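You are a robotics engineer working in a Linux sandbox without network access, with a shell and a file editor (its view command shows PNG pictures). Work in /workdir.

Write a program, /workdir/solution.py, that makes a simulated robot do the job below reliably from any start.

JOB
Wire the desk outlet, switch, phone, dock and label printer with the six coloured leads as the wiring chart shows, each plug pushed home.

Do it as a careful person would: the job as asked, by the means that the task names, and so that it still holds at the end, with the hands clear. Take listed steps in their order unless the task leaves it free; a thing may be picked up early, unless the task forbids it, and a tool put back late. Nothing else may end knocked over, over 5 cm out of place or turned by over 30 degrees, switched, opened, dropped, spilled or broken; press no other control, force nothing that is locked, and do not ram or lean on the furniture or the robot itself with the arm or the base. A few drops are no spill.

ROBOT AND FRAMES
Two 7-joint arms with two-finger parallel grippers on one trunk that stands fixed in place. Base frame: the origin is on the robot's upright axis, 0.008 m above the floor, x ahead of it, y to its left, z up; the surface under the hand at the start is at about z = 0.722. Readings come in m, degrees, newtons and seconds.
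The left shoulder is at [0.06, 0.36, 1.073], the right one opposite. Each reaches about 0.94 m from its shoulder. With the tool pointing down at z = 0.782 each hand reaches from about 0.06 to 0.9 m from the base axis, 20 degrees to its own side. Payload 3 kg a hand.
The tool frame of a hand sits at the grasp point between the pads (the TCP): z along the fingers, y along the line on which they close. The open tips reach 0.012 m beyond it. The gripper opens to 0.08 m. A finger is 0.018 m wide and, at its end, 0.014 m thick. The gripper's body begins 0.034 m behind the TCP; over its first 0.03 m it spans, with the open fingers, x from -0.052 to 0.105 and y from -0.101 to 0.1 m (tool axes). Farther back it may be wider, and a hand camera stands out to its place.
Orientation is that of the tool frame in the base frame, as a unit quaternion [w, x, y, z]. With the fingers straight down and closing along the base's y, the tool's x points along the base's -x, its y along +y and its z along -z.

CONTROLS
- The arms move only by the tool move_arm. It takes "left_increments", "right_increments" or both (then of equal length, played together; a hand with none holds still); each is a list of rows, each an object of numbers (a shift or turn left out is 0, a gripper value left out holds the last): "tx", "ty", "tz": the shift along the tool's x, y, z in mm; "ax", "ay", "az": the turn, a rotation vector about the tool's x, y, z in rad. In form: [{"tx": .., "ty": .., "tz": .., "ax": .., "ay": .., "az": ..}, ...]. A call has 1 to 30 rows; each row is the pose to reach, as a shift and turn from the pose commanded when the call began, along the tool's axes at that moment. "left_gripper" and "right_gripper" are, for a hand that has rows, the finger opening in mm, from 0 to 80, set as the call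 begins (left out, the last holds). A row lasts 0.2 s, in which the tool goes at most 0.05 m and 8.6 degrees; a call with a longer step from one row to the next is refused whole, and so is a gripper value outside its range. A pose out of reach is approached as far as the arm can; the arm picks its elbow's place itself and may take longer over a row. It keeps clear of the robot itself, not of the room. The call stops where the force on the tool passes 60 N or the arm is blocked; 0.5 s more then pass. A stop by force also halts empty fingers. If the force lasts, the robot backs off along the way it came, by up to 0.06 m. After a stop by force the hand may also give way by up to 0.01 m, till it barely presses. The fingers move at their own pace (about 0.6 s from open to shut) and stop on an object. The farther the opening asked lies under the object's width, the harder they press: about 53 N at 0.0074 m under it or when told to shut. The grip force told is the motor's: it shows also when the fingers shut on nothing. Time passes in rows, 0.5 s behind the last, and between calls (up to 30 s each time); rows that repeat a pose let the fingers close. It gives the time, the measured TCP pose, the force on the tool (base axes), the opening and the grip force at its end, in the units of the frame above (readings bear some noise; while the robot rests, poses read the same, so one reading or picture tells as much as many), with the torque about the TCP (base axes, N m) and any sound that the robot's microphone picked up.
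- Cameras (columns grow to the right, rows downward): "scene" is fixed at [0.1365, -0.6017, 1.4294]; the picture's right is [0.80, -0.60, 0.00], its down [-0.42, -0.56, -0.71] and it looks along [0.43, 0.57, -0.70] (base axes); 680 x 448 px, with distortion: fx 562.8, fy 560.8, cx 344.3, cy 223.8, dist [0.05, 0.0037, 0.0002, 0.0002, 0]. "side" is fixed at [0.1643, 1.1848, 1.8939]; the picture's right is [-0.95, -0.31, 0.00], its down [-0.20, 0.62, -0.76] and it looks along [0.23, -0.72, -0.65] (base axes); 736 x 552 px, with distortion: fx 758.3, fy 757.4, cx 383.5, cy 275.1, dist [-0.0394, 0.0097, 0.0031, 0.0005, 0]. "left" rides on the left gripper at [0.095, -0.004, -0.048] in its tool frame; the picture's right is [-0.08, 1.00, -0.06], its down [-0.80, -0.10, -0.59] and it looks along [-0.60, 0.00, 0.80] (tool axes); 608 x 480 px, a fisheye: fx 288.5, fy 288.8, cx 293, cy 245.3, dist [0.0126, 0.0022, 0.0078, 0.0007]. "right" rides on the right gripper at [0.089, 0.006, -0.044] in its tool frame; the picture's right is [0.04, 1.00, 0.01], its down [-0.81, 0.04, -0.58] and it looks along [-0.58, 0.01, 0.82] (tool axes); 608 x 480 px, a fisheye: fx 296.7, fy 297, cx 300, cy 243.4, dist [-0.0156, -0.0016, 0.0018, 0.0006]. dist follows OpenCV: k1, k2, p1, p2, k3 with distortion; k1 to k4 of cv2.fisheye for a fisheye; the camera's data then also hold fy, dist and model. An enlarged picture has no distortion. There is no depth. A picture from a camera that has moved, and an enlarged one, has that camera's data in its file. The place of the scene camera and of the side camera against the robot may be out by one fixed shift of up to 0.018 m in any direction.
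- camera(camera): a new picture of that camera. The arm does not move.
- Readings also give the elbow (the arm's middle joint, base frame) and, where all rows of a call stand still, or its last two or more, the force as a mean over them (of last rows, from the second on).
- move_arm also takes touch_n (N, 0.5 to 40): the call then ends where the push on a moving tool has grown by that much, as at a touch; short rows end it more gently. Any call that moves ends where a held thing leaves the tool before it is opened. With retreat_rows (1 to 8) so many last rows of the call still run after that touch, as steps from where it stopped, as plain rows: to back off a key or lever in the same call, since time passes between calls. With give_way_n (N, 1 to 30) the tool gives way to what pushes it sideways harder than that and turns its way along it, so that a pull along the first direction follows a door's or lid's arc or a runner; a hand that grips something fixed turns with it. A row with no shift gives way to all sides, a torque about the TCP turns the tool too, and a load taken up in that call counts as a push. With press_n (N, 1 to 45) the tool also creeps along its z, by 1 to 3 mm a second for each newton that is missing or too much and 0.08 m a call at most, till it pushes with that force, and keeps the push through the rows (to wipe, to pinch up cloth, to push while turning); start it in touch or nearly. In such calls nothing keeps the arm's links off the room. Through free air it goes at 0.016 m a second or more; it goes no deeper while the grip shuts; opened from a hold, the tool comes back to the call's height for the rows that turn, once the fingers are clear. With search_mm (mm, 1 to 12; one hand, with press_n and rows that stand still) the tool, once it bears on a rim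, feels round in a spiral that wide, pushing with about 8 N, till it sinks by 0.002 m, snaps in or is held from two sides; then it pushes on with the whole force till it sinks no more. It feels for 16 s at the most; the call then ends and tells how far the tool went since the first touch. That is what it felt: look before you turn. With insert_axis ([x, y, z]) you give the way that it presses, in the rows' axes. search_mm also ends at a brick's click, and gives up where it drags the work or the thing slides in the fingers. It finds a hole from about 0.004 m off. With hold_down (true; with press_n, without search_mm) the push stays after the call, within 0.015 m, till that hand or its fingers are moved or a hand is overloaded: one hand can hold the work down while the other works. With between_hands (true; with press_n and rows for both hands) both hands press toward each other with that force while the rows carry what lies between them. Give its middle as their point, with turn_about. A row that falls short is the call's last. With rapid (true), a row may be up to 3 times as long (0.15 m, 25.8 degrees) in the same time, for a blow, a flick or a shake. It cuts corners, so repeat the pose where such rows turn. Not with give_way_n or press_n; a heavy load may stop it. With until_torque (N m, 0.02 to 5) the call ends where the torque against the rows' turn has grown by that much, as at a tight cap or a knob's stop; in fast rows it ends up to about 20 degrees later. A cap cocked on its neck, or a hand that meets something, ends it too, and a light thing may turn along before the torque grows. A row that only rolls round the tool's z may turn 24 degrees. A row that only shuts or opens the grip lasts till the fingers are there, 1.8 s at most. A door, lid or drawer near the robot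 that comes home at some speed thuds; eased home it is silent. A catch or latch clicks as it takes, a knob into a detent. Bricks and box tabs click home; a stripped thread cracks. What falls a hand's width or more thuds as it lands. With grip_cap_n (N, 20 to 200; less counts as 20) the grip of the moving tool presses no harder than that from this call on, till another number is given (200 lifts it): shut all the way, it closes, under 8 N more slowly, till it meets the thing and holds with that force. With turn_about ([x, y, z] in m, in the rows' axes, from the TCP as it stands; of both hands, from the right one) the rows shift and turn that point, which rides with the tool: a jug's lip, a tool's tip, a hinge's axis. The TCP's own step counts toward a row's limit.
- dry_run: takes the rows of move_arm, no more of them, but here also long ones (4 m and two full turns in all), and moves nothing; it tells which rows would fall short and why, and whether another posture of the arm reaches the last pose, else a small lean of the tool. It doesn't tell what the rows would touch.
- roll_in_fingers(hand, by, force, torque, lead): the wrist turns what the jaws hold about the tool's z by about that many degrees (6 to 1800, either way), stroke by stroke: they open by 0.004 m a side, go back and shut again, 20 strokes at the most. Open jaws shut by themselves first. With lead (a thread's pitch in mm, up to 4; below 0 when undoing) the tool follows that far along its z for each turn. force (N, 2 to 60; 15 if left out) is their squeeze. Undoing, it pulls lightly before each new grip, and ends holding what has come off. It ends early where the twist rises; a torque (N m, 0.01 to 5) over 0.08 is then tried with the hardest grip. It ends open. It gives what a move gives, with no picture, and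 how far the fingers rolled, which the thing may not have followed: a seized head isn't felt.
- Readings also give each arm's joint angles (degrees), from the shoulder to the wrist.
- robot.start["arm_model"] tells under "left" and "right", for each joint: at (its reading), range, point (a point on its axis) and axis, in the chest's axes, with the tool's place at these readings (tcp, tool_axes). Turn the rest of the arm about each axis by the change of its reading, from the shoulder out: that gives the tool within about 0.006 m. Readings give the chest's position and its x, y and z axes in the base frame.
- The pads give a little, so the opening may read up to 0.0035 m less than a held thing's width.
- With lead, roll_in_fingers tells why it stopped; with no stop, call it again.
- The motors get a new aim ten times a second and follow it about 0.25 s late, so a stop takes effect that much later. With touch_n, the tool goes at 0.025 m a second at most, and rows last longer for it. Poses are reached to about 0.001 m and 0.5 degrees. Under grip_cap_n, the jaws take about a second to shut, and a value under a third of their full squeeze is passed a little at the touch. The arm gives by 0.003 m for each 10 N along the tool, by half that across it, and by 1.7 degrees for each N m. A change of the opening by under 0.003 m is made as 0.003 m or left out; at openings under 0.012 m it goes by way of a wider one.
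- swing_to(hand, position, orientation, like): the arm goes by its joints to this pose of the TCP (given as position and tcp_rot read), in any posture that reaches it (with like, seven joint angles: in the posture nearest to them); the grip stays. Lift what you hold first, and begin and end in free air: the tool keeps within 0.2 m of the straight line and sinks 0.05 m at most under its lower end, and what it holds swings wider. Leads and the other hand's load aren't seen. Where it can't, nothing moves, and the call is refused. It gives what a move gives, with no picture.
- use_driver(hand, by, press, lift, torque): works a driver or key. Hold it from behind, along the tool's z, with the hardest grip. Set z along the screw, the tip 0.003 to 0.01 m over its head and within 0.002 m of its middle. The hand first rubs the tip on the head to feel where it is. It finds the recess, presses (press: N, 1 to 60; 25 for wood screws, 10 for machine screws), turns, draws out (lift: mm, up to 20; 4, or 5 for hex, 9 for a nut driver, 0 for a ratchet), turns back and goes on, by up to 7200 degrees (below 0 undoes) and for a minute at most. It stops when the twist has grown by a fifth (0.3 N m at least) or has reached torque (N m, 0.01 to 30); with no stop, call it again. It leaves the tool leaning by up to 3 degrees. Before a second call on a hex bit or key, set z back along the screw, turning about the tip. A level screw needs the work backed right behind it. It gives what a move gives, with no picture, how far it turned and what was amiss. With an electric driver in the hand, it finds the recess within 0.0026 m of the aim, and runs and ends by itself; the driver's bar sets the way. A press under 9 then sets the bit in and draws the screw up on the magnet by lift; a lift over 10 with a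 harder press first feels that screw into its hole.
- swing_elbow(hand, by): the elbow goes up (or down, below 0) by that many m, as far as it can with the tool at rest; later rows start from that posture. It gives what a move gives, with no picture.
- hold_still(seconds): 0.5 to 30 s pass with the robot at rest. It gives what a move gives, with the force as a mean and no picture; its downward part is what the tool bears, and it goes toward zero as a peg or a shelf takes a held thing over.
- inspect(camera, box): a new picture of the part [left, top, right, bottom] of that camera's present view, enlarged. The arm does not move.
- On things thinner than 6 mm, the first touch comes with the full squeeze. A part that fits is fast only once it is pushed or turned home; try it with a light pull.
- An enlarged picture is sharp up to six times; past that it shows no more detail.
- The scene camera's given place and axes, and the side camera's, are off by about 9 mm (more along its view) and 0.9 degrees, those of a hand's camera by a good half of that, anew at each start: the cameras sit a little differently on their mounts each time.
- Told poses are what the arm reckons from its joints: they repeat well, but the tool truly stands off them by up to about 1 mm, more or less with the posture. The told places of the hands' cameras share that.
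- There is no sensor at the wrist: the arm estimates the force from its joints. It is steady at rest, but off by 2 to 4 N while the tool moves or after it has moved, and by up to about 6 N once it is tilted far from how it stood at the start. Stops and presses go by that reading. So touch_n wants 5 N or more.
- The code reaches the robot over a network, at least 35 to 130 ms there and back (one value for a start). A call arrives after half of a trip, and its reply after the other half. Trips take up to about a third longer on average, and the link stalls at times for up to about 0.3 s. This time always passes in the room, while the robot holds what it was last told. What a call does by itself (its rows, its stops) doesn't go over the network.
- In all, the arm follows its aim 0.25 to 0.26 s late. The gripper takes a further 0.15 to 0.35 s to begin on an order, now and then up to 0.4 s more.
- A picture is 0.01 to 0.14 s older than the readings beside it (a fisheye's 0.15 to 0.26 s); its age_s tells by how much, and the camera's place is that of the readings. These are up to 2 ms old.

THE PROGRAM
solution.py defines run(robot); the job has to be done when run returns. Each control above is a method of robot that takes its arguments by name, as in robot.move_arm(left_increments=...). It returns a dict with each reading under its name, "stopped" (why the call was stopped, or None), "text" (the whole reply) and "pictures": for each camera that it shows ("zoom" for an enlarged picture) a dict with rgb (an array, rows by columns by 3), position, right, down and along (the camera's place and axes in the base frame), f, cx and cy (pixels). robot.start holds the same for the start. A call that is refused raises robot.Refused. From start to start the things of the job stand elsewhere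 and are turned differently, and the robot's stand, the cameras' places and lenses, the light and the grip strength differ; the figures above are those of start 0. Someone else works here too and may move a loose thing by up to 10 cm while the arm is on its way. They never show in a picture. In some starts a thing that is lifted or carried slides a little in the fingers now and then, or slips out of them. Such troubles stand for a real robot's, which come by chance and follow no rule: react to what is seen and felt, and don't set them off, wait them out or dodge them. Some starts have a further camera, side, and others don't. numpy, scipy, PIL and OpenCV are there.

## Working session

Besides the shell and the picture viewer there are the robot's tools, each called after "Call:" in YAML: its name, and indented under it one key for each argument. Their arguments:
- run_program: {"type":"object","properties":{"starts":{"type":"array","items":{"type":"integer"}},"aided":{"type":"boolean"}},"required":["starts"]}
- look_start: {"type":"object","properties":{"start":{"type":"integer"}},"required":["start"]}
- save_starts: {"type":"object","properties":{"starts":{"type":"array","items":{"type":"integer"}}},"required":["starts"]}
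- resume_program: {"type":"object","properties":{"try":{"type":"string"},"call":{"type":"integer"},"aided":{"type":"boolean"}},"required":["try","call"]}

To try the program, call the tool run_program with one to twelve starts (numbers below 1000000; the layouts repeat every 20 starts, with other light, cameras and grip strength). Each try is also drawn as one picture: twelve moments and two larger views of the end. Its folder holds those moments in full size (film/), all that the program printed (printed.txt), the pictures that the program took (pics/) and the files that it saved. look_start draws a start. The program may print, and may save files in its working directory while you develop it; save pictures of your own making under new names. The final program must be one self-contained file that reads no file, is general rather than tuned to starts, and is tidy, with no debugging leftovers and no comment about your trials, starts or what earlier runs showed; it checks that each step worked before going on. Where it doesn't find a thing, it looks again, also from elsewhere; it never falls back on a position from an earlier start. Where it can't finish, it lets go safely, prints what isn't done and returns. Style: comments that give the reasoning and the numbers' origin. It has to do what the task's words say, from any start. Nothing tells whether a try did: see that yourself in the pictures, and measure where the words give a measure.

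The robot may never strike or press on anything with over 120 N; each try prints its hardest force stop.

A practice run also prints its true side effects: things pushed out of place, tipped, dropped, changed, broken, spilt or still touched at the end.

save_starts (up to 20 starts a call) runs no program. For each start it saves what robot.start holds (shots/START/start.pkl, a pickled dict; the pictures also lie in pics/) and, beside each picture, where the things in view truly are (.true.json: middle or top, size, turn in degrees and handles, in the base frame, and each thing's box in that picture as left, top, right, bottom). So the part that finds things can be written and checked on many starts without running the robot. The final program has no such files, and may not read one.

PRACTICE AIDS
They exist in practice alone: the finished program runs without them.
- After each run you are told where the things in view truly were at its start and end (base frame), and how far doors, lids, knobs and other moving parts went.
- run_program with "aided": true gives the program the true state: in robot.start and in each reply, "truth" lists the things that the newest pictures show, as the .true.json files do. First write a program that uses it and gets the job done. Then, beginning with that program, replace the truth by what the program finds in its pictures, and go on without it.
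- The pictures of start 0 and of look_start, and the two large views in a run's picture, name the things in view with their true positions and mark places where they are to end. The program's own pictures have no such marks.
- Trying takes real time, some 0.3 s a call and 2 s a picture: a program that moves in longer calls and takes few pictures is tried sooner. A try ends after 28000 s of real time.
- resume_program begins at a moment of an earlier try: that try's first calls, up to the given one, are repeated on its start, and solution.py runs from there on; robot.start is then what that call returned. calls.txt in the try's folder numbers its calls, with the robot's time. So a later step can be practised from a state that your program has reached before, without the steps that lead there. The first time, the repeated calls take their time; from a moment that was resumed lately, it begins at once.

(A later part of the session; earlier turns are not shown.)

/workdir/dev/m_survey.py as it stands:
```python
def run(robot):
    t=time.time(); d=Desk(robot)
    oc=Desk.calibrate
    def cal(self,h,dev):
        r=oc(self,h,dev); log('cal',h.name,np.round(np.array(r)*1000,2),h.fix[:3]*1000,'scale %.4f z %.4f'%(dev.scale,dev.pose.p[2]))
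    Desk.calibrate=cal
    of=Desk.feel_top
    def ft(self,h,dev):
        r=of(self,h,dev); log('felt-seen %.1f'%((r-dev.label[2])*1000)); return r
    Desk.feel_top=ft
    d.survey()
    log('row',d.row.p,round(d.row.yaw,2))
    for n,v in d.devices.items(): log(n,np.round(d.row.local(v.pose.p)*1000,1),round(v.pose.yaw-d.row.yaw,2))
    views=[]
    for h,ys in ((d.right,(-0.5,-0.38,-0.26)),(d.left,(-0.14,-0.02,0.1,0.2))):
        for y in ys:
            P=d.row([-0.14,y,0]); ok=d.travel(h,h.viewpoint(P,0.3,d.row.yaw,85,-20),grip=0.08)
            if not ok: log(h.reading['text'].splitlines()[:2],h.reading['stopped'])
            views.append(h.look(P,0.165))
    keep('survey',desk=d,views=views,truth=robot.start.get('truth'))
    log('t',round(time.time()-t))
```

```bash
cd /workdir && cat src/g_grasp.py src/m_survey.py
```

```text
# ------------------------------------------------------------------ choosing a grasp

class Boxes:
    """A set of boxes, each given by a frame and its (x, x, y, y, z, z) bounds in mm."""

    def __init__(self, framed_bounds):
        frames, bounds = zip(*framed_bounds)
        bounds = np.reshape(bounds, (-1, 3, 2)) * MM
        self.middles = np.array([frame(middle) for frame, middle in zip(frames, bounds.mean(2))])
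        self.axes, self.halves = np.array([frame.R.T for frame in frames]), np.ptp(bounds, axis=2) / 2

    def gap_to(self, other):
        """The least gap between one of these and one of those, by separating axes; below 0 they overlap."""
        mine, theirs = np.broadcast_arrays(self.axes[:, None], other.axes[None])
        crossed = np.cross(mine[:, :, :, None], theirs[:, :, None]).reshape(*mine.shape[:2], 9, 3)
        lines = np.concatenate([mine, theirs, unit(crossed + 1e-6)], 2)
        apart = abs(np.einsum("ijkc,ijc->ijk", lines, self.middles[:, None] - other.middles))
        apart -= (abs(lines @ mine.swapaxes(2, 3)) * self.halves[:, None, None]).sum(3)
        apart -= (abs(lines @ theirs.swapaxes(2, 3)) * other.halves[:, None]).sum(3)
        return apart.max(2).min()

    def depth_of(self, points):
        """How deep each point lies in the boxes; below 0 outside."""
        local = np.einsum("iac,nic->nia", self.axes, points[:, None] - self.middles)
        return (self.halves - abs(local)).min(2).max(1)


FINGER_WIDTH, FINGER_THICKNESS = 18 * MM, 16.5 * MM
# Tool frame, mm, with 2 mm to spare: the gripper's body, the box on its far side, the camera, the wrist.
HAND_PARTS = ((-26, 26, -103, 103, -100, -32), (-54, -26, -32, 32, -85, -36), (76, 108, -24, 24, -85, -36),
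              (-52, 52, -52, 52, -250, -90))


def hand_boxes(pose, opening):
    """The hand at a pose; the fingers' tips have bevelled corners, and their roots are thicker."""
    pad = opening / 2 / MM
    fingers = [(-width, width, side * pad, side * (pad + thick), -34, end)
               for width, thick, end in ((6.5, 14, 12.5), (9.5, 15, 10), (11, 24, -10)) for side in (-1, 1)]
    return Boxes((pose, bounds) for bounds in (*HAND_PARTS, *fingers))


def intrusion(pose, opening, clutter):
    """How far, in mm, clutter reaches into the way of fingers that come down and shut."""
    x, y, z = pose.local(clutter).T
    depth = np.minimum.reduce([FINGER_WIDTH / 2 + MM - abs(x), opening / 2 + FINGER_THICKNESS - abs(y),
                               (TIPS - z) / 2])
    # The mean of the deepest dozen, so that a few stray points don't count.
    return np.sort(np.r_[depth[depth > 0], np.zeros(12)])[-12:].mean() / MM


Grasp = namedtuple("Grasp", "cost crowding pose opening width")


def upright(plug, scale):
    """The plug's pose with the roll nearest to level that its socket takes, and its width and height so."""
    shape = SHAPES[LEADS[plug.colour]]
    rolls = (0, 90, 180, 270) if shape.nose_width == shape.nose_height else (0, 180)
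    roll = max(rolls, key=lambda angle: (plug.pose.R @ turn("x", angle))[2, 2])
    return plug.pose @ Pose(R=turn("x", roll)), *np.roll(shape[:2], roll // 90) * scale * MM


def cheapest(hand, options, width, solids, clutter):
    """Of (cost, tool pose, opening), cheapest first, the best that the hand reaches and has room for."""
    best = None
    for cost, tool, opening in options:
        if best and cost >= best.cost:
            break
        crowding = intrusion(tool, opening, clutter)
        if ((not best or cost + 1.5 * crowding < best.cost) and hand.reaches(tool)
                and hand_boxes(tool, opening).gap_to(solids) > 0.7 * MM
                and hand_boxes(tool @ Pose([0, 0, -0.02]), opening).gap_to(solids) > 0.7 * MM):
            best = Grasp(cost + 1.5 * crowding, crowding, tool, opening, width)
    return best


def plan_grasp(hand, plug, scale, seat, solids, clutter, by_boot=False):
    """The best grasp of a plug with which the hand is clear both here and with the plug in its seat.

    Shutting fingers turn a plug into line with them, so they may stand somewhat askew to it.
    Fingers that hold the boot bear on the body's back, so that it can't slip when pushed."""
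    pose, width, height = upright(plug, scale)
    yaw, pitch, lying = Rotation.from_matrix(pose.R).as_euler("ZYX", degrees=True)
    holds, backs = [], (-1, 3, 6, 10)
    if by_boot:
        width, backs = (CORD + 1) * MM, [(BODY * scale + FINGER_WIDTH / MM) / 2 + 1.5]
    for lean, back, short in itertools.product((-10, 0, 8, 15, 22, 30), backs, (1.3, 3, 4.7, 6.5)):
        # The finger tips end `short` of the plug's underside.
        grip = Pose([-back * MM, 0, TIPS + (short + abs(lean) / 15) * MM - height / 2], tool_axes(0, lean))
        if hand_boxes(seat @ grip, width + 8 * MM).gap_to(solids) > MM and hand.reaches(seat @ grip):
            cost = abs(lean - 8) / 20 + (back - 4) ** 2 / 40 + 8 * (short * MM / height) ** 2
            holds.append((cost + max(hand.stretch(seat @ grip) - 0.65, 0) * 40, grip))
    stances = [(abs(askew) / 8 + abs(roll - lying) / 10 + abs(roll) / 40 + 0.5 * (roll != 0) + (6 - room) / 6,
                Pose(pose.p, turn("z", yaw + askew) @ turn("y", pitch) @ turn("x", roll)),
                width + (2 * room + abs(askew) / 3.5 + abs(roll - lying) / 6) * MM)
               for askew, roll, room in itertools.product((0, -8, 8, -15, 15), (0, lying / 2, lying), (6, 4.5, 3.5))
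               if abs(roll - lying) < 20]
    pairs = sorted(itertools.product(holds, stances), key=lambda pair: pair[0][0] + pair[1][0])
    return cheapest(hand, ((cost + more, stance @ grip, opening) for (cost, grip), (more, stance, opening) in pairs),
                    width, solids, clutter)


def plan_pinch(hand, cord, floor, solids, clutter):
    """The best grasp of a cord, given as poses from its plug on: the nearer the plug the better."""
    # Carved from three views, the cord itself comes out about twice as high as wide.
    axis = np.concatenate([spot(np.outer([-6, -3, 0, 3], [MM, 0, 0])) for spot in cord])
    own = cKDTree(axis * [1, 1, 0.5]).query(clutter * [1, 1, 0.5])[0] < 5.5 * MM
    options = [(index / 8 + abs(askew) / 25 + about / 180 + (14 - opening) / 10,
                Pose([*spot.p[:2], max(spot.p[2] - 6 * MM, floor + MM) + TIPS], tool_axes(spot.yaw + 180 + about + askew)),
                (opening + abs(askew) / 3) * MM)
               for index, spot in enumerate(cord)
               for askew, about, opening in itertools.product((0, -20, 20, -40, 40), (0, 180), (14, 10))]
    return cheapest(hand, sorted(options, key=lambda option: option[0]), (CORD + 1) * MM, solids, clutter[~own])


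def as_gripped(tool, pose):
    """A plug's pose in the tool's frame once the pads have turned it into line and centred it."""
    held = tool.inverse() @ pose
    ahead, between = unit(held.ahead * [1, 0, 1]), held.local([0, 0, 0])[0]
    left = unit(np.cross(held.R[:, 2], ahead))
    return Pose((held.p + between * held.ahead) * [1, 0, 1] - between * ahead, np.c_[ahead, left, np.cross(ahead, left)])


def fit_held(view, tool, colour, scale, held):
    """The score and the pose, in the tool's frame, of the plug between the fingers.

    One view from behind tells a shift along the plug, or a tilt, less well than the grasp itself
    did. So these are believed only where they fit clearly better, as after a slip."""
    snug = fit_plug([view], colour, scale, tool @ held, (0.3, 1, 1, 5, 0.5, 0.3), bands=(1.0, 0.6, 0.35, 0.25))
    slipped = max((fit_plug([view], colour, scale, tool @ held @ Pose([shift * MM, 0, 0]), (3, 1.5, 3, 6, 8, 0.3),
                            bands=(1.6, 1.0, 0.6, 0.35, 0.25)) for shift in (-5, 0, 5)), key=lambda fit: fit[0])
    trace("fits", *(a for fit in (snug, slipped) for a in (fit[0], (tool @ held).twist_to(fit[1]) * np.repeat([1000, 57.3], 3))))
    score, pose = slipped if slipped[0] > snug[0] + 0.12 else snug
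    held, shape = tool.inverse() @ pose, SHAPES[LEADS[colour]]
    if shape.nose_width == shape.nose_height:
        # A round nose goes in at any roll, so the hand may stay level.
        held = held @ Pose(R=turn("x", np.degrees(np.arctan2(held.R[1, 2], held.R[1, 1]))))
    return score, held


# ------------------------------------------------------------------ getting to know the desk

# The kit's scale, the desk's height and an uncalibrated camera each change how large a print looks.
UNSURE_SIZES = np.arange(0.88, 1.17, 0.02)


class Desk:
    """The hands and what they have found out about the desk."""

    def __init__(self, robot):
        self.robot = robot
        reading = robot.hold_still(seconds=0.5)
        self.left, self.right = self.hands = [Hand(robot, name, reading) for name in ("left", "right")]
        self.devices = {name: Device(name) for name in MODELS}
        # The desk's height as the job states it serves until it has been measured.
        self.row, self.scale, self.wiring, self.active = Pose([0, 0, 0.722]), 1.0, None, self.left

    @property
    def level(self):
        return self.row.p[2]

    def survey(self):
        self.find_switch()
        self.calibrate(self.left, self.devices["SWITCH"])
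        self.take_row()
        self.read_wiring()
        for name in ("OUTLET", "PHONE"):
            self.locate(self.left, self.devices[name])
        self.calibrate(self.right, self.devices["DOCK"])
        self.locate(self.right, self.devices["PRINTER"])
        # The line through the outer screwed-down devices gives the row's direction to 0.1 degrees.
        axes = turn("z", heading(self.devices["OUTLET"].pose.p - self.devices["DOCK"].pose.p) - 90)
        self.row = Pose(self.row.p, axes)
        self.scale = (self.devices["SWITCH"].scale + self.devices["DOCK"].scale) / 2
        for device in self.devices.values():
            device.scale = self.scale
            if not device.model.loose:
                device.pose = Pose(device.pose.p, axes)

    def take_row(self):
        """The screwed-down switch gives the frame of the row, in which the others are sought."""
        switch = self.devices["SWITCH"]
        self.row, self.scale = switch.pose, switch.scale
        for device in self.devices.values():
            device.scale = self.scale
            device.pose = Pose(self.row([0, device.model.place * MM, 0]), self.row.R)

    def find_switch(self):
        """The switch is the one large blue thing; its print confirms it."""
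        switch = self.devices["SWITCH"]
        sheet = Sheet.level([0.65, 0, self.level + switch.model.height * MM], 0, 1.4, 0.8, 3 * MM)
        for place in (None, (0.42, 0.2, 1.08), (0.35, 0.35, 1.05), (0.45, 0.13, 1.0)):
            for hand in self.hands:
                if place:
                    hand.move(Pose(np.multiply(place, [1, hand.side, 1]), tool_axes(0)), rest=3)
                top = hand.glance().flatten(sheet, border=cv2.BORDER_CONSTANT) + 3
                hue, saturation = hue_and_saturation(top / np.median(top[top.sum(2) > 60], 0))
                blue = (abs(wrap(hue - HUES["blue"])) < 30) & (saturation > 0.3)
                _, place_on_sheet = peak_of(blur(blue.astype(np.float32), 8))
                spot = sheet.point(place_on_sheet)
                switch.pose = Pose(spot - [0.02, 0, switch.model.height * MM])
                if switch.search(hand.look(spot, 0.11), 0.05, 36, UNSURE_SIZES):
                    return self.take_row()
        raise Stuck("the switch was not found")

    def park(self, hand):
        """Take a hand up and out of the other's way, and there undo any twist of its arm."""
        goal = Pose([0.47, 0.55 * hand.side, 1.0], tool_axes(0))
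        if self.rise(hand):
            there = norm(hand.aim.p - goal.p) < 0.02 or hand.move(goal, rest=1)
            if (hand.twisted or not there) and not hand.tugged:
                hand.swing(goal)

    def raised(self, pose):
        """High enough for the fingers to pass over the printer's lid, which is 0.10 m high."""
        return pose.shifted(UP * max(self.level + 0.135 - pose.p[2], 0))

    def rise(self, hand):
        """Lift a hand out from among the leads; True once it is over the devices.

        A taut loop of cord can cling to the fingers, and drops off as they give way to its pull.
        An arm with a joint at its end gains only some 5 mm a call."""
        for _ in range(25):
            if hand.tugged:
                hand.move(hand.aim.shifted(0.03 * unit(hand.force * [1, 1, 0.3])), step=5 * MM, touch_n=15)
            if hand.aim.p[2] > self.level + 0.125 or hand.move(self.raised(hand.aim), step=0.01, touch_n=8):
                return True
        return False

    def travel(self, hand, goal, grip):
        """Move an empty hand by a way that passes over the devices, and feel its way down from there."""
        self.park(self.left if hand is self.right else self.right)
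        if hand.twisted:
            self.park(hand)
        if not self.rise(hand):
            raise Stuck(f"the {hand.name} hand is caught")
        self.active, over = hand, self.raised(goal)
        # A wide turn of the wrist goes by way of its middle, not round the back.
        way = [Pose(hand.aim.p, tool_axes(0))] if abs(wrap(hand.aim.yaw - over.yaw)) > 120 else []
        if over.p[2] < goal.p[2] + 0.01:
            return hand.move(*way, goal, rest=3, grip=grip)
        return hand.move(*way, over, grip=grip) and hand.move(goal, step=5 * MM, rest=3, touch_n=10)

    def spot(self, hand, device, sizes=(1.0,)):
        """Find a device by its top, from one side after the other; gives the picture."""
        for yaw, elevation in ((0, 62), (25, 55), (-25, 55), (0, 45)):
            self.travel(hand, hand.viewpoint(device.label, 0.26, self.row.yaw + yaw, elevation, 0), grip=0.08)
            if device.search(hand.look(device.label, 0.17), 0.11, 54, sizes):
                view = hand.look(device.label, 0.08)
                if device.search(view, 0.01, 3, sizes):
                    return view
        raise Stuck(f"the {device.name.lower()} was not found")

    def locate(self, hand, device):
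        device.fit([device.sight(self.spot(hand, device), device.top)], "xyt")

    def calibrate(self, hand, device):
        if not any(self.try_calibration(hand, device) for _ in range(3)):
            raise Stuck(f"the {hand.name} camera could not be calibrated")

    def try_calibration(self, hand, device):
        """The camera sits some 5 mm off its told place. Views of one fixed print, with the wrist
        turned about all three axes, give that error, and then the desk's height and the scale."""
        self.spot(hand, device, UNSURE_SIZES)
        views = []
        for distance, yaw, elevation, lean, roll in (
                (0.25, 0, 60, 0, 0), (0.2, 60, 55, 0, 0), (0.22, 0, 55, 0, 24), (0.2, -60, 55, 0, 0),
                (0.22, 0, 55, 0, -24), (0.22, 0, 70, -18, 0), (0.2, 0, 38, 24, 0), (0.18, 28, 38, 8, 0),
                (0.18, -28, 38, 8, 0), (0.17, 0, 42, 0, 0)):
            hand.move(hand.viewpoint(device.label, distance, device.pose.yaw + yaw, elevation, lean, roll), rest=4)
            views.append(hand.look(device.at(8, 0, 45), 0.08))
        height, sizes = None, UNSURE_SIZES
        for _ in range(2):
            views = [View(view.shot, hand.fix) for view in views]
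            sightings = [device.sight(view, device.top) for view in views if device.search(view, 0.02, 3, sizes)]
            if sum(len(marks) > 2 for _, _, marks in sightings) < 7:
                return False
            fix, miss = fit_mount(sightings, height)
            trace("mount", hand.name, fix * np.repeat([1000, 57.3], 3), miss / MM, len(sightings))
            if miss > MM:
                return False
            hand.fix = fix
            device.fit([(View(view.shot, fix), face, marks) for view, face, marks in sightings], "xyzts")
            height, sizes = height or self.feel_top(hand, device), (1.0,)
            if height is None:
                return False
        low = [View(view.shot, hand.fix) for view in views[-4:]]
        return device.fit([device.sight(view, face) for view in low for face in (device.top, device.front)], "xyzts") < MM

    def feel_top(self, hand, device):
        """The height of a device's top, by a light touch of the shut fingers on its print."""
        # Turned to the right, the gripper's body stays off the taller neighbour on that side.
        for lean in np.radians([0, 8, 16, 24]):
            tips = TIPS * np.cos(lean) + 6.5 * MM * np.sin(lean)
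            on_top = Pose(device.label + tips * UP, tool_axes(device.pose.yaw - 30, np.degrees(lean)))
            if hand.stretch(on_top) < 0.69:
                break
        hand.move(on_top.shifted(0.05 * UP), step=0.02, grip=0.004, rest=4)
        free = (hand.move(on_top.shifted(9 * MM * UP), step=5 * MM, rest=2, touch_n=7)
                and hand.move(on_top.shifted(-10 * MM * UP), step=MM, touch_n=7, loaded=True))
        height = hand.pose.p[2] - tips
        hand.move(on_top.shifted(0.05 * UP), rest=3)
        return None if free else height

    def read_wiring(self):
        axes = self.row.R @ turn("y", 25) @ [[0, 0, 1], [-1, 0, 0], [0, -1, 0]]
        plane = Pose(self.row([0.215, -0.155, 0.252]), axes)
        for hand, yaw, elevation in ((self.left, -10, 14), (self.left, 0, 22), (self.right, 10, 14)):
            self.travel(hand, hand.viewpoint(plane.p, 0.42, self.row.yaw + yaw, elevation, 30), grip=0.08)
            self.wiring = read_chart(hand.look(plane.p, 0.31), plane)
            if self.wiring:
                return
        raise Stuck("the wiring chart could not be read")
```

```bash
cd /workdir && sed -n 1,250p src/n_wiring.py
```

```text
# ------------------------------------------------------------------ watching the work

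class Watcher(Desk):
    """Keeps track of the devices, of what is in their sockets and of the loose plugs.

    An `end` is a lead's socket, as (device name, port index)."""

    def __init__(self, robot):
        super().__init__(robot)
        # For each end that has its plug in it, how far that stands out.
        self.gaps = {}
        # By colour, points of the cords as last seen from above.
        self.threads = {}

    @property
    def colours(self):
        return {end: colour for colour, ends in self.wiring.items() for end in ends}

    def is_home(self, end):
        """A plug that hasn't passed its detent stands out by 2.5 mm and more."""
        return self.gaps.get(end, np.inf) < 1.2 * MM

    def seat(self, end, gap=0.0):
        """The pose of a plug in this socket."""
        return self.devices[end[0]].socket(end[1]) @ Pose([-BODY / 2 * self.scale * MM - gap, 0, 0])

    def seated(self, but=None):
        return [Plug(self.colours[end], 1.0, self.seat(end, gap)) for end, gap in self.gaps.items() if end != but]

    def solids(self, but=None):
        """What the hand must not meet: desk, devices, what stands on them or holds them, seated plugs."""
        boxes = [(self.row, (-600, 400, -1000, 700, -50, 0))]
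        for device in self.devices.values():
            width, depth, height = np.array(device.model[:3]) * self.scale
            boxes.append((device.pose, (0, depth, -width / 2, width / 2, 0, height)))
            boxes.append((device.pose, np.array(EXTRAS.get(device.name, SCREW_TAB)) * self.scale))
        return Boxes(boxes + [(plug.pose, (-18, 13, -8, 8, -7, 7)) for plug in self.seated(but)])

    def nearer_hand(self, *points):
        axes = tool_axes(self.row.yaw, 8)
        return min(self.hands, key=lambda hand: max(hand.stretch(Pose(point, axes)) for point in points))

    def view_from(self, hand, point, radius, distance, yaw, elevation):
        """A picture of a ball round the point; yaw counts from the row's direction."""
        self.travel(hand, hand.viewpoint(point, distance, self.row.yaw + yaw, elevation, min(72 - elevation, 5)), grip=0.08)
        return hand.look(point, radius)

    def measure(self, hand, device):
        """A device's pose as this hand sees it from close by, and what is in its sockets."""
        for _ in range(3):
            front = device.at(0, 0, 42)
            views = [self.view_from(hand, front, 0.088, 0.19, wrap(device.pose.yaw - self.row.yaw) + yaw, 50)
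                     for yaw in (-25, 25)]
            if device.search(views[0], 0.02, 9):
                sightings = [device.sight(view, face) for view in views for face in (device.top, device.front)]
                if all(marks for _, _, marks in sightings[::2]) and device.fit(sightings) < 0.6 * MM:
                    break
            device.pose = Pose([*device.pose.p[:2], self.level], device.pose.R)
            self.locate(hand, device)
        else:
            raise Stuck(f"the {device.name.lower()} could not be measured")
        device.seen_by = hand
        found = []
        for end in [end for end in self.colours if end[0] == device.name]:
            score, pose = max((fit_plug(views, self.colours[end], self.scale, self.seat(end, gap * MM),
                                        (2.5, 0.5, 0.8, 3, 3, 2), bands=(1.5, 1.0, 0.6), nose=False) for gap in (0, 4, 8)),
                              key=lambda fit: fit[0])
            off = self.seat(end).local(pose.p)
            self.gaps.pop(end, None)
            if score > GOOD_FIT and norm(off[1:]) < 4 * MM:
                self.gaps[end] = -off[0]
            found += [end[1], score, off / MM]
        trace("measure", device.name, hand.name, self.row.local(device.pose.p) / MM, wrap(device.pose.yaw - self.row.yaw), *found, views=views, desk=self, name=device.name)

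    def overview(self, yaw, elevation):
        """By colour, what look like loose plugs from above, the likeliest first."""
        # The leads lie within 0.45 m to either side of the row's middle.
        middles = [self.row([-0.14, y, 7 * MM]) for y in sorted((0.14, -0.14, -0.42), reverse=self.active is self.left)]
        views = [self.view_from(self.nearer_hand(middle), middle, 0.19, 0.33, yaw, elevation) for middle in middles]
        sheets = [Sheet.level(middle, self.row.yaw, 0.36, 0.32, 1.25 * MM) for middle in middles]
        self.threads = {colour: np.concatenate([cord_points(view, sheet, colour) for view, sheet in zip(views, sheets)])
                        for colour in LEADS}
        found = {colour: self.loose_plugs(colour, views, sheets) for colour, ends in self.wiring.items()
                 if not all(end in self.gaps for end in ends)}
        trace("scan", views=views, middles=middles, plugs=[plug for plugs in found.values() for plug in plugs[:3]], desk=self)
        return found

    def loose_plugs(self, colour, views, sheets):
        seated, solids, plugs = self.seated(), self.solids(), []
        guesses = [plug for view, sheet in zip(views, sheets) for plug in guess_plugs(view, sheet, colour, self.scale)
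                   if all(norm(np.cross(other.pose.p - view.pose.p, unit(plug.pose.p - view.pose.p))) > 9 * MM
                          for other in seated if other.colour == colour or colour not in HUES)]
        for plug in sorted(guesses, key=lambda plug: -plug.score):
            if solids.depth_of(plug.pose.p[None]) < 0 and all(norm(plug.pose.p - other.pose.p) > 11 * MM for other in plugs):
                plugs.append(plug)
        known = [plug for plug in seated + plugs if plug.colour == colour and plug.score > SURE_GUESS]
        if len(known) == 1:
            # A plug that other cords lie across is found at the end of its own cord.
            cord = self.cord_of(known[0])
            if len(cord) > 40:
                plugs.append(Plug(colour, SURE_GUESS, cord[-3]))
        return sorted(plugs, key=lambda plug: -plug.score)

    def cord_of(self, plug):
        return follow_cord(self.threads[plug.colour], cord_start(plug, self.scale, self.level + 7 * MM))

    def left_first(self, one, other):
        """A lead's plugs in the order in which its loop, traced half way from each, runs anticlockwise."""
        loop = np.array([spot.p for spot in (one.pose, *self.cord_of(one)[:40], *self.cord_of(other)[39::-1], other.pose)])
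        return (one, other) if np.cross(loop, np.roll(loop, -1, 0))[:, 2].sum() > 0 else (other, one)

    def study(self, hand, point):
        """The loose plugs and all cords round a point, from three close views."""
        views = [self.view_from(hand, point, 0.08, 0.23, yaw, elevation) for yaw, elevation in ((-50, 54), (0, 84), (50, 54))]
        views.insert(0, views.pop(1))
        middle, seated, solids = np.r_[point[:2], self.level + 7 * MM], self.seated(), self.solids()
        plugs = find_plugs(views, Sheet.level(middle, self.row.yaw, 0.19, 0.19, 1.25 * MM), LEADS, self.scale, self.level)
        plugs = [plug for plug in plugs if solids.depth_of(plug.pose.p[None]) < -2 * MM]
        cords = carve_cords(views, Sheet.level(middle, self.row.yaw, 0.14, 0.14, MM), plugs + seated, self.scale, self.level)
        cords = {colour: points[solids.depth_of(points + 2 * MM * UP) < -3 * MM] for colour, points in cords.items()}
        trace("study", views=views, plugs=plugs, cords=cords, point=point, desk=self)
        return plugs, cords

    def clutter(self, plugs, cords):
        return np.concatenate([*cords.values(), *(part for plug in plugs for part in plug_points(plug, self.scale))])

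    def free_place(self, end):
        """The pose for a plug on the emptiest patch of desk before a socket."""
        across = self.row.local(self.seat(end).p)[1]
        places = box_points([-0.19, max(across - 0.1, -0.5), 7 * MM], [-0.09, min(across + 0.1, 0.2), 7 * MM], 0.01)
        room = cKDTree(np.concatenate(list(self.threads.values()))).query(self.row(places), 6)[0][:, -1]
        return self.row @ Pose(places[np.argmax(np.minimum(room, 0.035) - 0.1 * abs(places[:, 1] - across))])


# ------------------------------------------------------------------ the wiring

def times_among(plugs, plug):
    return sum(other.colour == plug.colour and norm((other.pose.p - plug.pose.p)[:2]) < 0.015 for other in plugs)


class Wirer(Watcher):
    """Takes the plugs to their sockets, one after the other."""

    def __init__(self, robot):
        super().__init__(robot)
        # The plugs, as they lay, with which something has gone wrong.
        self.setbacks = []
        # Supposed plugs that a closer look didn't find.
        self.phantoms = []

    def back_up(self, device):
        """The phone and the printer slide more easily than a plug goes in, so the rail behind them
        has to hold them: two fingers ease them square against it. True if that had to be done."""
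        if not device.model.loose or device.backed_at and np.all(
                abs(device.backed_at.twist_to(device.pose)[[0, 5]]) < [3 * MM, np.radians(2)]):
            return False
        hand = self.nearer_hand(device.pose.p)
        # The phone belongs between switch and dock, the printer beyond the dock.
        beside = (("DOCK", 1), ("SWITCH", -1)) if device.name == "PHONE" else (("DOCK", -1.5), ("DOCK", -1))
        slot = [self.row.local(self.devices[name].at(0, side * (MODELS[name].width + device.model.width + 8) / 2, 0))[1]
                for name, side in beside]
        self.measure(hand, device)
        # Their feet mostly hold them with under 15 N, but can with over 30 N.
        for newtons in (15, 21, 28, 36, 40, 40):
            before = device.pose
            across = np.clip(self.row.local(device.at(device.model.depth / 2, 0, 0))[1], *slot)
            square = self.row @ Pose([(RAIL - device.model.depth) * self.scale * MM, across, before.p[2] - self.level])
            start, opening = before @ Pose([-8 * MM, 0, 0]), device.model.width * 0.55 * MM
            # A low push doesn't tip the device; at 38 mm the hand still clears plugs that lie on the desk.
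            for height in range(38, 70, 5):
                fingers = Pose([-13 * MM, 0, height * MM], tool_axes(0, 24))
                if hand_boxes(start @ fingers, opening).gap_to(self.solids()) > 3 * MM:
                    break
            if self.travel(hand, start @ fingers, grip=opening):
                free = hand.move(square @ fingers, square @ Pose([6 * MM, 0, 0]) @ fingers,
                                 step=40 / newtons * MM, touch_n=newtons, loaded=True)
                trace("pushed", device.name, free, hand.force)
                device.pose = Pose([*(hand.pose @ fingers.inverse()).p[:2], before.p[2]], turn("z", heading(-hand.pose.ahead)))
                hand.move(hand.aim.shifted(-0.01 * device.pose.ahead), step=0.01)
            self.measure(hand, device)
            left_over = device.pose.twist_to(square)
            if abs(left_over[0]) < 4 * MM and abs(left_over[5]) < np.radians(1.5):
                break
        device.backed_at = device.pose
        return True

    # -------------------------------------------------------------- handling

    def take(self, hand, grasp):
        """Go down from over a grasp and shut; True if something of its width is in the fingers."""
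        if not hand.move(grasp.pose, step=4 * MM, rest=2, touch_n=9):
            trace("touched", hand.pose.local(grasp.pose.p) / MM, hand.force)
            if norm(hand.pose.p - grasp.pose.p) > 4 * MM:
                self.let_go(hand, grasp.opening)
                return False
            hand.move(hand.aim @ Pose([0, 0, -MM]))
        hand.move(rest=3, grip=0.0, loaded=True)
        trace("gripped", hand.opening / MM, grasp.width / MM, hand.force)
        # The pads give by about 1 mm; a cord caught beside a plug adds 3 mm.
        if abs(hand.opening + MM - grasp.width) > (1.4 * MM if grasp.width > 2 * CORD * MM else 3 * MM):
            self.let_go(hand, grasp.opening)
            return False
        return True

    def let_go(self, hand, opening):
        hand.move(rest=3, grip=opening, loaded=True)
        hand.move(hand.aim @ Pose([0, 0, -0.045]), step=0.01, touch_n=10)

    def pick(self, hand, plug, grasp):
        """The plug's pose in the tool's frame, or None if it isn't in the fingers."""
        if not self.travel(hand, grasp.pose @ Pose([0, 0, -0.04]), grip=grasp.opening):
            return None
        pose = upright(plug, self.scale)[0]
        view = hand.look(pose.p, 0.04)
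        score, now = fit_plug([view], plug.colour, self.scale, plug.pose, (2, 2, 0.3, 2, 1, 4))
        moved = pose.local(now.p)
        trace("hover", score, moved / MM, views=[view], plugs=[plug._replace(pose=now, score=score)], desk=self)
        if score < 0.4 or abs(moved[0]) > 4 * MM or abs(moved[1]) > 3 * MM:
            return None
        if not self.take(hand, grasp._replace(pose=grasp.pose.shifted(pose.R[:, 1] * moved[1]))):
            return None
        return as_gripped(hand.pose, pose)

    def carry(self, hand, goal, *first):
        """Take what is held over the other plugs and clear of the devices to a pose."""
        solids, start = self.solids(), (hand.aim, *first)[-1] @ Pose([0, 0, -0.02])
        for height in self.level + np.arange(0.06, 0.14, 0.01):
            high = [pose.shifted(UP * max(height - pose.p[2], 0)) for pose in (start, goal)]
            twist = high[0].twist_to(high[1])
            if all(hand_boxes(high[0].nudged(twist * part), 0.04).gap_to(solids) > 6 * MM for part in np.linspace(0, 1, 20)):
                break
        arrived = hand.move(*first, start, *high, goal, step=5 * MM, rest=3, touch_n=12)
        trace("carried", arrived, hand.force, hand.opening / MM, hand.reading["stopped"])
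        return arrived

    def put_down(self, hand, held, end):
        """Lay what is held on a free patch of the desk."""
        if hand.opening > MM:
            # The plug is to point at the devices, as far as the wrist allows.
            wrist = heading(-hand.aim.ahead) - wrap((hand.aim @ held).yaw - self.row.yaw)
            place = self.free_place(end) @ Pose(R=turn("z", np.clip(wrist, -90, 90) - wrist))
            goal = place @ held.inverse()
            goal.p[2] = max(goal.p[2], self.level + TIPS + 4 * MM)
            if not self.carry(hand, goal, hand.aim.shifted(-0.02 * self.row.ahead)):
                # A cord may have come taut, which a way down toward the sockets slackens.
                height = max(hand.aim.p[2] - self.level - 0.02, 0)
                hand.move(hand.aim.shifted(height * (self.row.ahead - UP)), step=4 * MM, touch_n=12)
        self.let_go(hand, hand.opening + 10 * MM)
```

```bash
cd /workdir && sed -n 251,480p src/n_wiring.py; cat dev/m_all.py; cat dev/rec.py
```

```text
    def draw_out(self, hand, plug, end, plugs, cords):
        """Pull a plug that the fingers can't get at into the open by its cord."""
        clutter, solids = self.clutter(plugs, cords), self.solids()
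        cord = follow_cord(cords[plug.colour], cord_start(plug, self.scale))
        if len(cord) < 4:
            return
        pinch = plan_pinch(hand, cord, self.level, solids, clutter)
        if not pinch or pinch.crowding > 1.5:
            plugs, cords = self.study(hand, cord[-1]([0.03, 0, 0]))
            cord += follow_cord(cords[plug.colour], cord[-1])[1:]
            pinch = plan_pinch(hand, cord[:-3] or cord, self.level, solids, np.r_[clutter, self.clutter(plugs, cords)])
        trace("pinch", len(cord), pinch and (pinch.cost, pinch.crowding), cord=cord, pinch=pinch)
        if (pinch and self.travel(hand, pinch.pose @ Pose([0, 0, -0.04]), grip=pinch.opening)
                and self.take(hand, pinch)):
            spot = min(cord, key=lambda spot: norm((spot.p - pinch.pose.p)[:2]))
            away = unit(unit(spot.ahead * [1, 1, 0]) - self.row.ahead)
            hand.move(hand.aim.shifted(0.03 * away + 6 * MM * UP), step=4 * MM, touch_n=10)
            along = heading(-hand.aim.ahead * np.sign(hand.aim.ahead @ spot.ahead))
            lead = Pose(pinch.pose([0, 0, 4 * MM]), turn("z", along)) @ Pose([min(norm(spot.p - plug.pose.p), 0.06), 0, 0])
            self.put_down(hand, pinch.pose.inverse() @ lead, end)

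    # -------------------------------------------------------------- plugging in

    def present(self, hand, colour, held, end, *first):
        """Bring the held plug's nose before its socket; gives its pose in the hand and its seat as seen there."""
        device, seat = self.devices[end[0]], self.seat(end)
        nose = SHAPES[LEADS[colour]].nose * self.scale * MM
        # Low enough for the camera to look over the plug at the whole mouth.
        eye, gap = held.local(hand.mount.p), nose + 22 * MM
        drop = min((eye[2] - 7 * MM) / (BODY / 2 * MM - eye[0]) * gap - 15 * MM, 0)
        if not self.carry(hand, seat @ Pose([-gap, 0, drop]) @ held.inverse(), *first):
            return None
        view = hand.look(hand.pose(held([0.01, 0, 0.004])), 0.028)
        score, seen = fit_held(view, hand.pose, colour, self.scale, held)
        trace("held", score, views=[view], plugs=[Plug(colour, score, hand.pose @ seen)], desk=self, tool=hand.pose, held=held)
        held = seen
        mouth = device.sight(view, device.front)[2].get(len(device.across) + end[1])
        if mouth is not None:
            socket = device.socket(end[1])
            eye, ray = socket.local(view.pose.p), view.rays(mouth) @ socket.R
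            seat = seat @ Pose((eye - ray * eye[0] / ray[0]) * [0, 1, 1])
            trace("mouth", (eye - ray * eye[0] / ray[0]) / MM)
        if score < 0.3 or hand_boxes(seat @ held.inverse(), hand.opening).gap_to(self.solids(end)) < -MM:
            return None
        # The joints' friction leaves the hand half a millimetre off its aim, which is trimmed on the way.
        trim = np.zeros(3)
        for gap in nose + np.array([9, 5, 2]) * MM:
            if not hand.move(seat @ Pose(trim - [gap, 0, 0]) @ held.inverse(), step=2.5 * MM, rest=3, touch_n=10):
                break
            trim -= 0.8 * seat.local((hand.pose @ held)([BODY / 2 * MM + nose, 0, 0])) * [0, 1, 1]
        return (held, seat) if seat.local((hand.pose @ held).p)[0] > -nose - 6 * MM else None

    def push_home(self, hand, end, held, seat):
        """Push the plug in; True if it is far enough in to be let go."""
        nose, snaps = SHAPES[LEADS[self.colours[end]]].nose * self.scale * MM, hand.snaps
        mouth = seat @ Pose([BODY / 2 * self.scale * MM, 0, 0])

        def gap():
            return -seat.local((hand.pose @ held).p)[0]

        def push(newtons):
            way = gap() + 2 * newtons * GIVE + 5 * MM
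            hand.move(hand.aim.shifted(way * seat.ahead), step=MM, touch_n=newtons, loaded=True)
            trace("push", newtons, seat.local((hand.pose @ held).p) / MM, hand.force @ seat.R, hand.snaps - snaps)
            hand.relax()

        def rock(newtons, degrees=6):
            # A nose that has wedged askew slides on when the plug is rocked about the mouth.
            tilts = degrees * np.array([[0, 0], [1, 0], [-1, 0], [0, 0.5], [0, -0.5], [0, 0]])
            hand.press(newtons, seat.ahead, *(mouth @ Pose(R=turn("y", pitch) @ turn("z", yaw)) @ mouth.inverse() @ hand.aim
                                              for pitch, yaw in tilts))
            trace("rock", newtons, seat.local((hand.pose @ held).p) / MM, hand.force @ seat.R, hand.snaps - snaps)

        # A nose that has found the mouth slides half way in under 10 N; the detent takes up to 42 N.
        push(10)
        if gap() > 0.72 * nose:
            hand.press(20, seat.ahead, search_mm=4)
            trace("search", 20, seat.local((hand.pose @ held).p) / MM, hand.force @ seat.R, hand.snaps - snaps)
            if gap() > nose - 2 * MM:
                return False
        for shove, newtons in ((push, 28), (rock, 30), (push, 40), (rock, 44)):
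            # A plug that was in its socket already may not snap again, but its gap is known well.
            if hand.snaps > snaps or end in self.gaps and gap() < 0.6 * MM:
                break
            shove(newtons)
        # The snap comes up to 1.6 mm before the end.
        rock(25, degrees=3)
        return hand.snaps > snaps or gap() < nose / 2

    def plug_in(self, hand, plug, end, grasp, covered):
        """Take a plug to its socket and push it home, or else lay it down again."""
        held = self.pick(hand, plug, grasp)
        if not held:
            return
        # A cord that lies over the nose would be carried along, so the plug first backs out from under it.
        first = [hand.aim.shifted(-0.025 * (hand.aim @ held).ahead * [1, 1, 0] + 3 * MM * UP)] if covered else []
        ready = (held, self.seat(end)) if end in self.gaps else self.present(hand, plug.colour, held, end, *first)
        if ready and self.push_home(hand, end, *ready):
            self.let_go(hand, hand.opening + 9 * MM)
        else:
            self.put_down(hand, held, end)
        self.measure(hand, self.devices[end[0]])

    # -------------------------------------------------------------- the order of work

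    def hand_for(self, plug, end):
        """The nearer hand that reaches both a plug and its socket; the other gets a turn after setbacks."""
        poses = [Pose(pose.p, tool_axes(pose.yaw, 15)) for pose in (plug.pose, self.seat(end))]
        able = sorted((hand for hand in self.hands if all(map(hand.reaches, poses))),
                      key=lambda hand: max(map(hand.stretch, poses)))
        return able[times_among(self.setbacks, plug) // 3 % len(able)] if able else self.nearer_hand(plug.pose.p)

    def choices(self, found):
        """(cost, plug, end) for what could be done next."""
        for end in self.gaps:
            if not self.is_home(end):
                plug = Plug(self.colours[end], 1.0, self.seat(end, self.gaps[end]))
                yield 4 * times_among(self.setbacks, plug) - 5, plug, end
        loose = {}
        for colour, plugs in found.items():
            ends = [end for end in self.wiring[colour] if end not in self.gaps]
            plugs = [plug for plug in plugs if times_among(self.phantoms, plug) < (1 if plug.score < SURE_GUESS else 3)]
            loose[colour] = ends, plugs[:len(ends)]
        for ends, plugs in loose.values():
            if len(plugs) == 2:
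                # The lead's left plug goes to its left socket, or the cord would be twisted.
                plugs = self.left_first(*plugs)
            for side, plug, end in zip((1, -1), plugs, ends):
                seat = self.seat(end)
                cost = 4 * times_among(self.setbacks, plug) + 40 * max(0.62 - plug.score, 0) + len(ends) + 4 * (len(ends) - len(plugs))
                for other in (other for _, others in loose.values() for other in others if other is not plug):
                    x, y, _ = seat.local(other.pose.p)
                    # A plug that lies before the socket would end under this one or its cord.
                    cost += 4 * ramp(x, -0.16, -0.06) * ramp(abs(y), 0.05, 0.025)
                    # Of a lead's two plugs that one goes first which needn't pass the other.
                    cost += 5 * (other.colour == plug.colour) * ramp(side * y, -0.03, 0.01)
                yield cost + 3 * norm(plug.pose.p - seat.p), plug, end

    def attempt(self, rough, end):
        """Deal with one plug; False if nothing was touched, so that the overview still holds."""
        device, hand, troubles = self.devices[end[0]], self.hand_for(rough, end), times_among(self.setbacks, rough)
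        if device.seen_by is not hand or device.model.loose or end in self.gaps:
            self.measure(hand, device)
        if self.back_up(device) or self.is_home(end):
            return True
        self.setbacks.append(rough)
        plugs, cords = self.study(hand, rough.pose.p)
        last = any(other in self.gaps for other in self.wiring[rough.colour])
        mine = [plug for plug in plugs if plug.colour == rough.colour
                and norm((plug.pose.p - rough.pose.p)[:2]) < (0.045 if last else 0.02)]
        if end in self.gaps:
            mine = [rough._replace(pose=self.seat(end, self.gaps[end]))]
        if not mine:
            self.phantoms.append(rough)
            if troubles and rough.score >= SURE_GUESS:
                self.draw_out(hand, rough, end, plugs, cords)
            return rough.score >= SURE_GUESS
        plug = min(mine, key=lambda plug: norm(plug.pose.p - rough.pose.p))
        clutter = self.clutter([other for other in plugs if other is not plug], cords)
        x, y, z = upright(plug, self.scale)[0].local(clutter).T
        covered = np.sum((x > 0) & (x < 0.028) & (abs(y) < 0.01) & (z > 5 * MM)) > 20
        clutter = clutter[(np.hypot(y, z) > 6 * MM) & (np.hypot(x, y) < 0.05)]
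        grasp = plan_grasp(hand, plug, self.scale, self.seat(end), self.solids(end), clutter,
                           by_boot=end in self.gaps and troubles % 2 == 1)
        trace("plan", plug.colour, end, hand.name, self.row.local(plug.pose.p) / MM, covered, plug=plug, grasp=grasp, clutter=clutter, desk=self)
        # Fingers nudge aside what is a little in their way; a worse place may clear as other leads go.
        if grasp and (end in self.gaps or grasp.crowding < (2, 3.5, 1, 5.5, -1)[troubles % 5]):
            self.plug_in(hand, plug, end, grasp, covered)
        elif troubles and end not in self.gaps:
            self.draw_out(hand, plug, end, plugs, cords)
        else:
            return False
        return True

    def wire(self):
        for device in self.devices.values():
            self.back_up(device)
        found = None
        for _ in range(80):
            if all(map(self.is_home, self.colours)):
                for device in self.devices.values():
                    self.measure(self.nearer_hand(device.pose.p), device)
                if all(map(self.is_home, self.colours)):
                    return
            for yaw, elevation in ((0, 84), (0, 84), (40, 66), (-40, 66), (0, 55)):
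                found = found or self.overview(yaw, elevation)
                choices = list(self.choices(found))
                if choices:
                    break
                found = None
            else:
                raise Stuck("a plug was not found")
            cost, plug, end = min(choices, key=lambda choice: choice[0])
            trace("CHOSE", plug.colour, end, cost)
            if self.attempt(plug, end):
                found = None
            trace("RESULT", plug.colour, end, self.is_home(end))
        raise Stuck("too many attempts failed")

    def stand_clear(self):
        """Set down whatever is still held, and take both hands away from the work."""
        hand = self.active
        if hand.reading[hand.name + "_grip_force"] > 10 and hand.opening > MM:
            hand.move(Pose([*hand.aim.p[:2], self.level + 0.02], hand.aim.R), step=4 * MM, touch_n=8)
            self.let_go(hand, hand.opening + 10 * MM)
        self.park(hand)


def run(robot):
    wirer = Wirer(robot)
    try:
        wirer.survey()
        wirer.wire()
    except (Stuck, robot.Refused) as trouble:
        print(f"Stopped: {trouble}.")
    finally:
        wirer.stand_clear()
    missing = [f"{name} {port}" for name, model in MODELS.items() for index, (port, _) in enumerate(model.ports)
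               if not wirer.is_home((name, index))]
    print("Not plugged home: " + ", ".join(missing) if missing else "All twelve plugs are home.")


def trace(*args, **kept):
    pass
def run(robot):
    sol.trace=rec.trace
    sol.run(Counted(robot))
import sys, sol, pickle, os, cv2, numpy as np, copyreg, time, glob, functools
np.set_printoptions(precision=4,suppress=True,linewidth=170)
def _mkview(d,png,p,R):
    v=sol.View(dict(d,rgb=cv2.imdecode(png,1))); v.pose=sol.Pose(p,R); return v
def _redview(v):
    if not hasattr(v,'png'): v.png=cv2.imencode('.png',v.rgb)[1]
    return _mkview,({k:x for k,x in v.shot.items() if k!='rgb'},v.png,v.pose.p,v.pose.R)
copyreg.pickle(sol.View,_redview)
_devs={}
def _mkdev(name,pose,scale):
    import copy
    if name not in _devs: _devs[name]=sol.Device(name)
    d=object.__new__(sol.Device); d.__dict__.update(_devs[name].__dict__); d.pose,d.scale=pose,scale; return d
copyreg.pickle(sol.Device,lambda d:(_mkdev,(d.name,d.pose,d.scale)))
def _state(o): return {k:v for k,v in o.__dict__.items() if k not in('robot','lens','reading','views')}
sol.Hand.__getstate__=_state; sol.Desk.__getstate__=_state
_n=[0]
def keep(tag,**kw):
    os.makedirs('keep',exist_ok=True); _n[0]+=1
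    pickle.dump(kw,open(f'keep/{_n[0]:03d}_{tag}.pkl','wb')); return _n[0]
def kept(pattern): 
    for f in sorted(glob.glob('/workdir/runs/'+pattern)): yield f,pickle.load(open(f,'rb'))
sys.tracebacklimit=6
def log(*a):
    with open('log.txt','a') as f: print(*a,file=f)
def ypr(p,frame=None):
    R=p.R if frame is None else frame.R.T@p.R
    return np.round(sol.Rotation.from_matrix(R).as_euler('ZYX',degrees=True),1)
def draw_fit(v,colour,scale,pose,crop=0.035,size=240,label='',nose=True,spacing=0.0014):
    P=sol.outline(v,sol.plug_parts(colour,scale),pose,spacing,nose)[0]
    c=v.project(pose.p); k=size/2/(crop/v.pixel_at(pose.p))
    M=np.array([[-k,0,size/2+k*c[0]],[0,-k,size/2+k*c[1]]])
    im=cv2.warpAffine(v.rgb[...,::-1].copy(),M,(size,size),flags=cv2.INTER_LINEAR)
    im=np.clip(im*(200/max(np.percentile(im,98),1)),0,255).astype(np.uint8)
    for u in v.project(pose(P)): cv2.circle(im,np.rint((M@np.r_[u,1])*16).astype(int),14,(255,0,255),-1,cv2.LINE_AA,4)
    cv2.putText(im,label,(2,12),0,0.42,(0,255,255),1)
    return im
_t0=time.time(); ROBOT=[None]; NCALL=[0]
def _fmt(a):
    if isinstance(a,np.ndarray): return '['+' '.join('%.1f'%v for v in a.ravel())+']'
    if isinstance(a,tuple) and a and isinstance(a[0],float): return _fmt(np.array(a))
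    if isinstance(a,float): return '%.2f'%a
    return str(a)
def trace(tag,*a,**k):
    extra=''
    if k: extra='#%d'%keep(tag,**k)
    if tag=='plan':
        g=k['grasp']; extra+=' ypr'+_fmt(ypr(k['plug'].pose,k['desk'].row))
        if g: H=sol.as_gripped(g.pose,sol.upright(k['plug'],1)[0]); G=H.inverse(); extra+=' cost %.1f crowd %.1f lean %.0f grip%s open %.0f stance%s'%(g.cost,g.crowding,np.degrees(np.arcsin(G.R[0,2])),_fmt(G.p*1000),g.opening*1000,_fmt(ypr(g.pose@H,k['desk'].row)))
        else: extra+=' NO GRASP'
    if tag in('scan','study'): extra+=' '+' '.join('%s%.2f%s'%(p.colour[:3],p.score,np.rint(k['desk'].row.local(p.pose.p)*1000).astype(int).tolist()) for p in k['plugs']).replace(', ',',')
    log('%d|%ds'%(NCALL[0],time.time()-_t0),tag,*map(_fmt,a),extra)
class Counted:
    def __init__(s,r): s.r=r
    def __getattr__(s,n):
        f=getattr(s.r,n)
        if n in('start','Refused'): return f
        def g(**k):
            NCALL[0]+=1; r=f(**k); t=r.get('text','')
            odd=[l for l in t.splitlines() if not l.startswith(('time_s','left_','right_','chest','heard: snap','picture')) and l.strip() and 'allow a turn' not in l]
            if n=='move_arm':
                h='left' if 'left_increments' in k else 'right'
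                with open('moves.txt','a') as o: print(NCALL[0],h,len(k[h+'_increments']),{a:b for a,b in k.items() if 'incr' not in a and 'axis' not in a},r[h+'_position'],r[h+'_ft_force'],r[h+'_opening'],r[h+'_grip_force'],r[h+'_joint angles'],odd,file=o)
            return r
        return g
def pic(path,fix=np.zeros(6)):
    import json
    d=json.load(open(path[:-4]+'.json')); d['rgb']=cv2.imread(path)[...,::-1].copy(); return sol.View(d,fix)

class Enough(Exception): pass
def restore(robot,run,call,results=99):
    import re
    n=[int(m[1]) for l in open(f'/workdir/runs/{run}/log.txt') for m in [re.search(r'#(\d+)',l)] if m and int(l.split('|')[0])<=call and l.split()[1] not in('pinch',)][-1]
    w=next(kept(f'{run}/keep/{n:03d}_*'))[1]['desk']; R=Counted(robot); NCALL[0]=call
    new=sol.Wirer(R)
    for h,o in zip(new.hands,w.hands): h.fix=o.fix
    for k,v in w.__dict__.items():
        if k not in('left','right','hands','active'): setattr(new,k,v)
    for d in new.devices.values(): d.seen_by=None
    count=[0]
    def tr(tag,*a,**k):
        trace(tag,*a,**k); count[0]+=tag=='RESULT'
        if count[0]>=results: raise sol.Stuck('enough')
    sol.trace=tr
    return new
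```

```bash
cd /workdir && cp -r src dev/src_023 && cat dev/ed.py && cat dev/sum.py && awk 'length>120 && !/^ *trace\(/ {print FILENAME":"FNR": "length}' src/*.py; python3 -m pyflakes --version; python3 -m flake8 --version; python3 -m pylint --version
```

```text
def sub(f,old,new,n=1):
    p='/workdir/src/'+f; s=open(p).read()
    assert s.count(old)==n,(f,s.count(old),old[:80])
    open(p,'w').write(s.replace(old,new))
def between(f,start,end,new):
    p='/workdir/src/'+f; s=open(p).read()
    assert s.count(start)==1,(f,s.count(start),start)
    i=s.index(start); j=s.index(end,i+1) if end else len(s)
    open(p,'w').write(s[:i]+new+s[j:])
import sys,re
args=sys.argv[1:]; only='-f' in args; args=[a for a in args if a!='-f']
for run in args:
    print('==',run); cur=[]; last=None; rep=0
    for l in open(f'/workdir/runs/{run}/log.txt'):
        w=l.split()
        if len(w)<2: continue
        B=re.findall(r'\[[^\]]*\]',l); t=w[1]
        if t=='CHOSE': cur=[w[0].split('|')[0],re.sub(r"[(',)]",'',w[2][:3]+' '+w[3][:6]+w[4])]; port=w[4][0]
        elif t=='study': cur.append(w[2])
        elif t=='plan': cur.append(re.sub(r'\.\d','',B[0]+B[1]).replace(' ',',')+('cov ' if 'True' in l else '')+''.join(re.findall(r'crowd \S+ lean \S+|NO GRASP',l)).replace('crowd ','c').replace(' lean ','l'))
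        elif t=='hover' and float(w[2])<0.55: cur.append('HOVER'+w[2])
        elif t=='gripped' and abs(float(w[2])+1-float(w[3]))>1: cur.append('GRIP%s/%s'%(w[2],w[3]))
        elif t=='fits' and float(w[9])>float(w[2])+0.12: cur.append('SLIP'+B[1])
        elif t=='held': cur.append('h'+w[2]+w[-1])
        elif t=='push': cur.append('%s:%s%s'%(w[2],B[0][1:].split()[0],'*' if w[-1]!='0' else ''))
        elif t=='search': cur.append('S'+w[2]+':'+B[0][1:].split()[0])
        elif t=='rock': cur.append('R'+w[2]+':'+B[0][1:].split()[0]+('*' if w[-1]!='0' else ''))
        elif t=='touched': cur.append('TOUCH'+B[0].split()[-1][:-1])
        elif t=='pinch': cur.append('PINCH'+' '.join(w[2:5]))
        elif t=='carried' and w[2]=='False': cur.append('CARRYSTOP')
        elif t=='backed' and cur: cur.append('BACK')
        elif t=='measure' and cur and any(':' in c for c in cur):
            m=re.search(r' %s (\S+) \[(\S+)'%port,l); cur.append('=>%s(%s)'%(m[2],m[1]))
        elif t=='RESULT':
            key=(cur[1],len(cur)); rep=rep+1 if key==last else 0; last=key
            if rep<2 and not(only and w[-1]=='True' and not re.search('R44|STOP',' '.join(cur))): print(*cur,'' if w[-1]=='True' else 'X')
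            cur=[]
src/a_base.py:291: 125
src/d_plugs.py:74: 123
src/d_plugs.py:179: 121
src/d_plugs.py:243: 124
src/g_grasp.py:110: 123
src/g_grasp.py:122: 121
src/m_survey.py:150: 122
src/n_wiring.py:47: 124
src/n_wiring.py:68: 123
src/n_wiring.py:96: 125
src/n_wiring.py:111: 123
src/n_wiring.py:116: 126
src/n_wiring.py:119: 122
src/n_wiring.py:121: 125
src/n_wiring.py:180: 127
src/n_wiring.py:232: 125
src/n_wiring.py:270: 123
src/n_wiring.py:321: 124
src/n_wiring.py:381: 135
python3.13: No module named pyflakes
python3.13: No module named flake8
python3.13: No module named pylint
```

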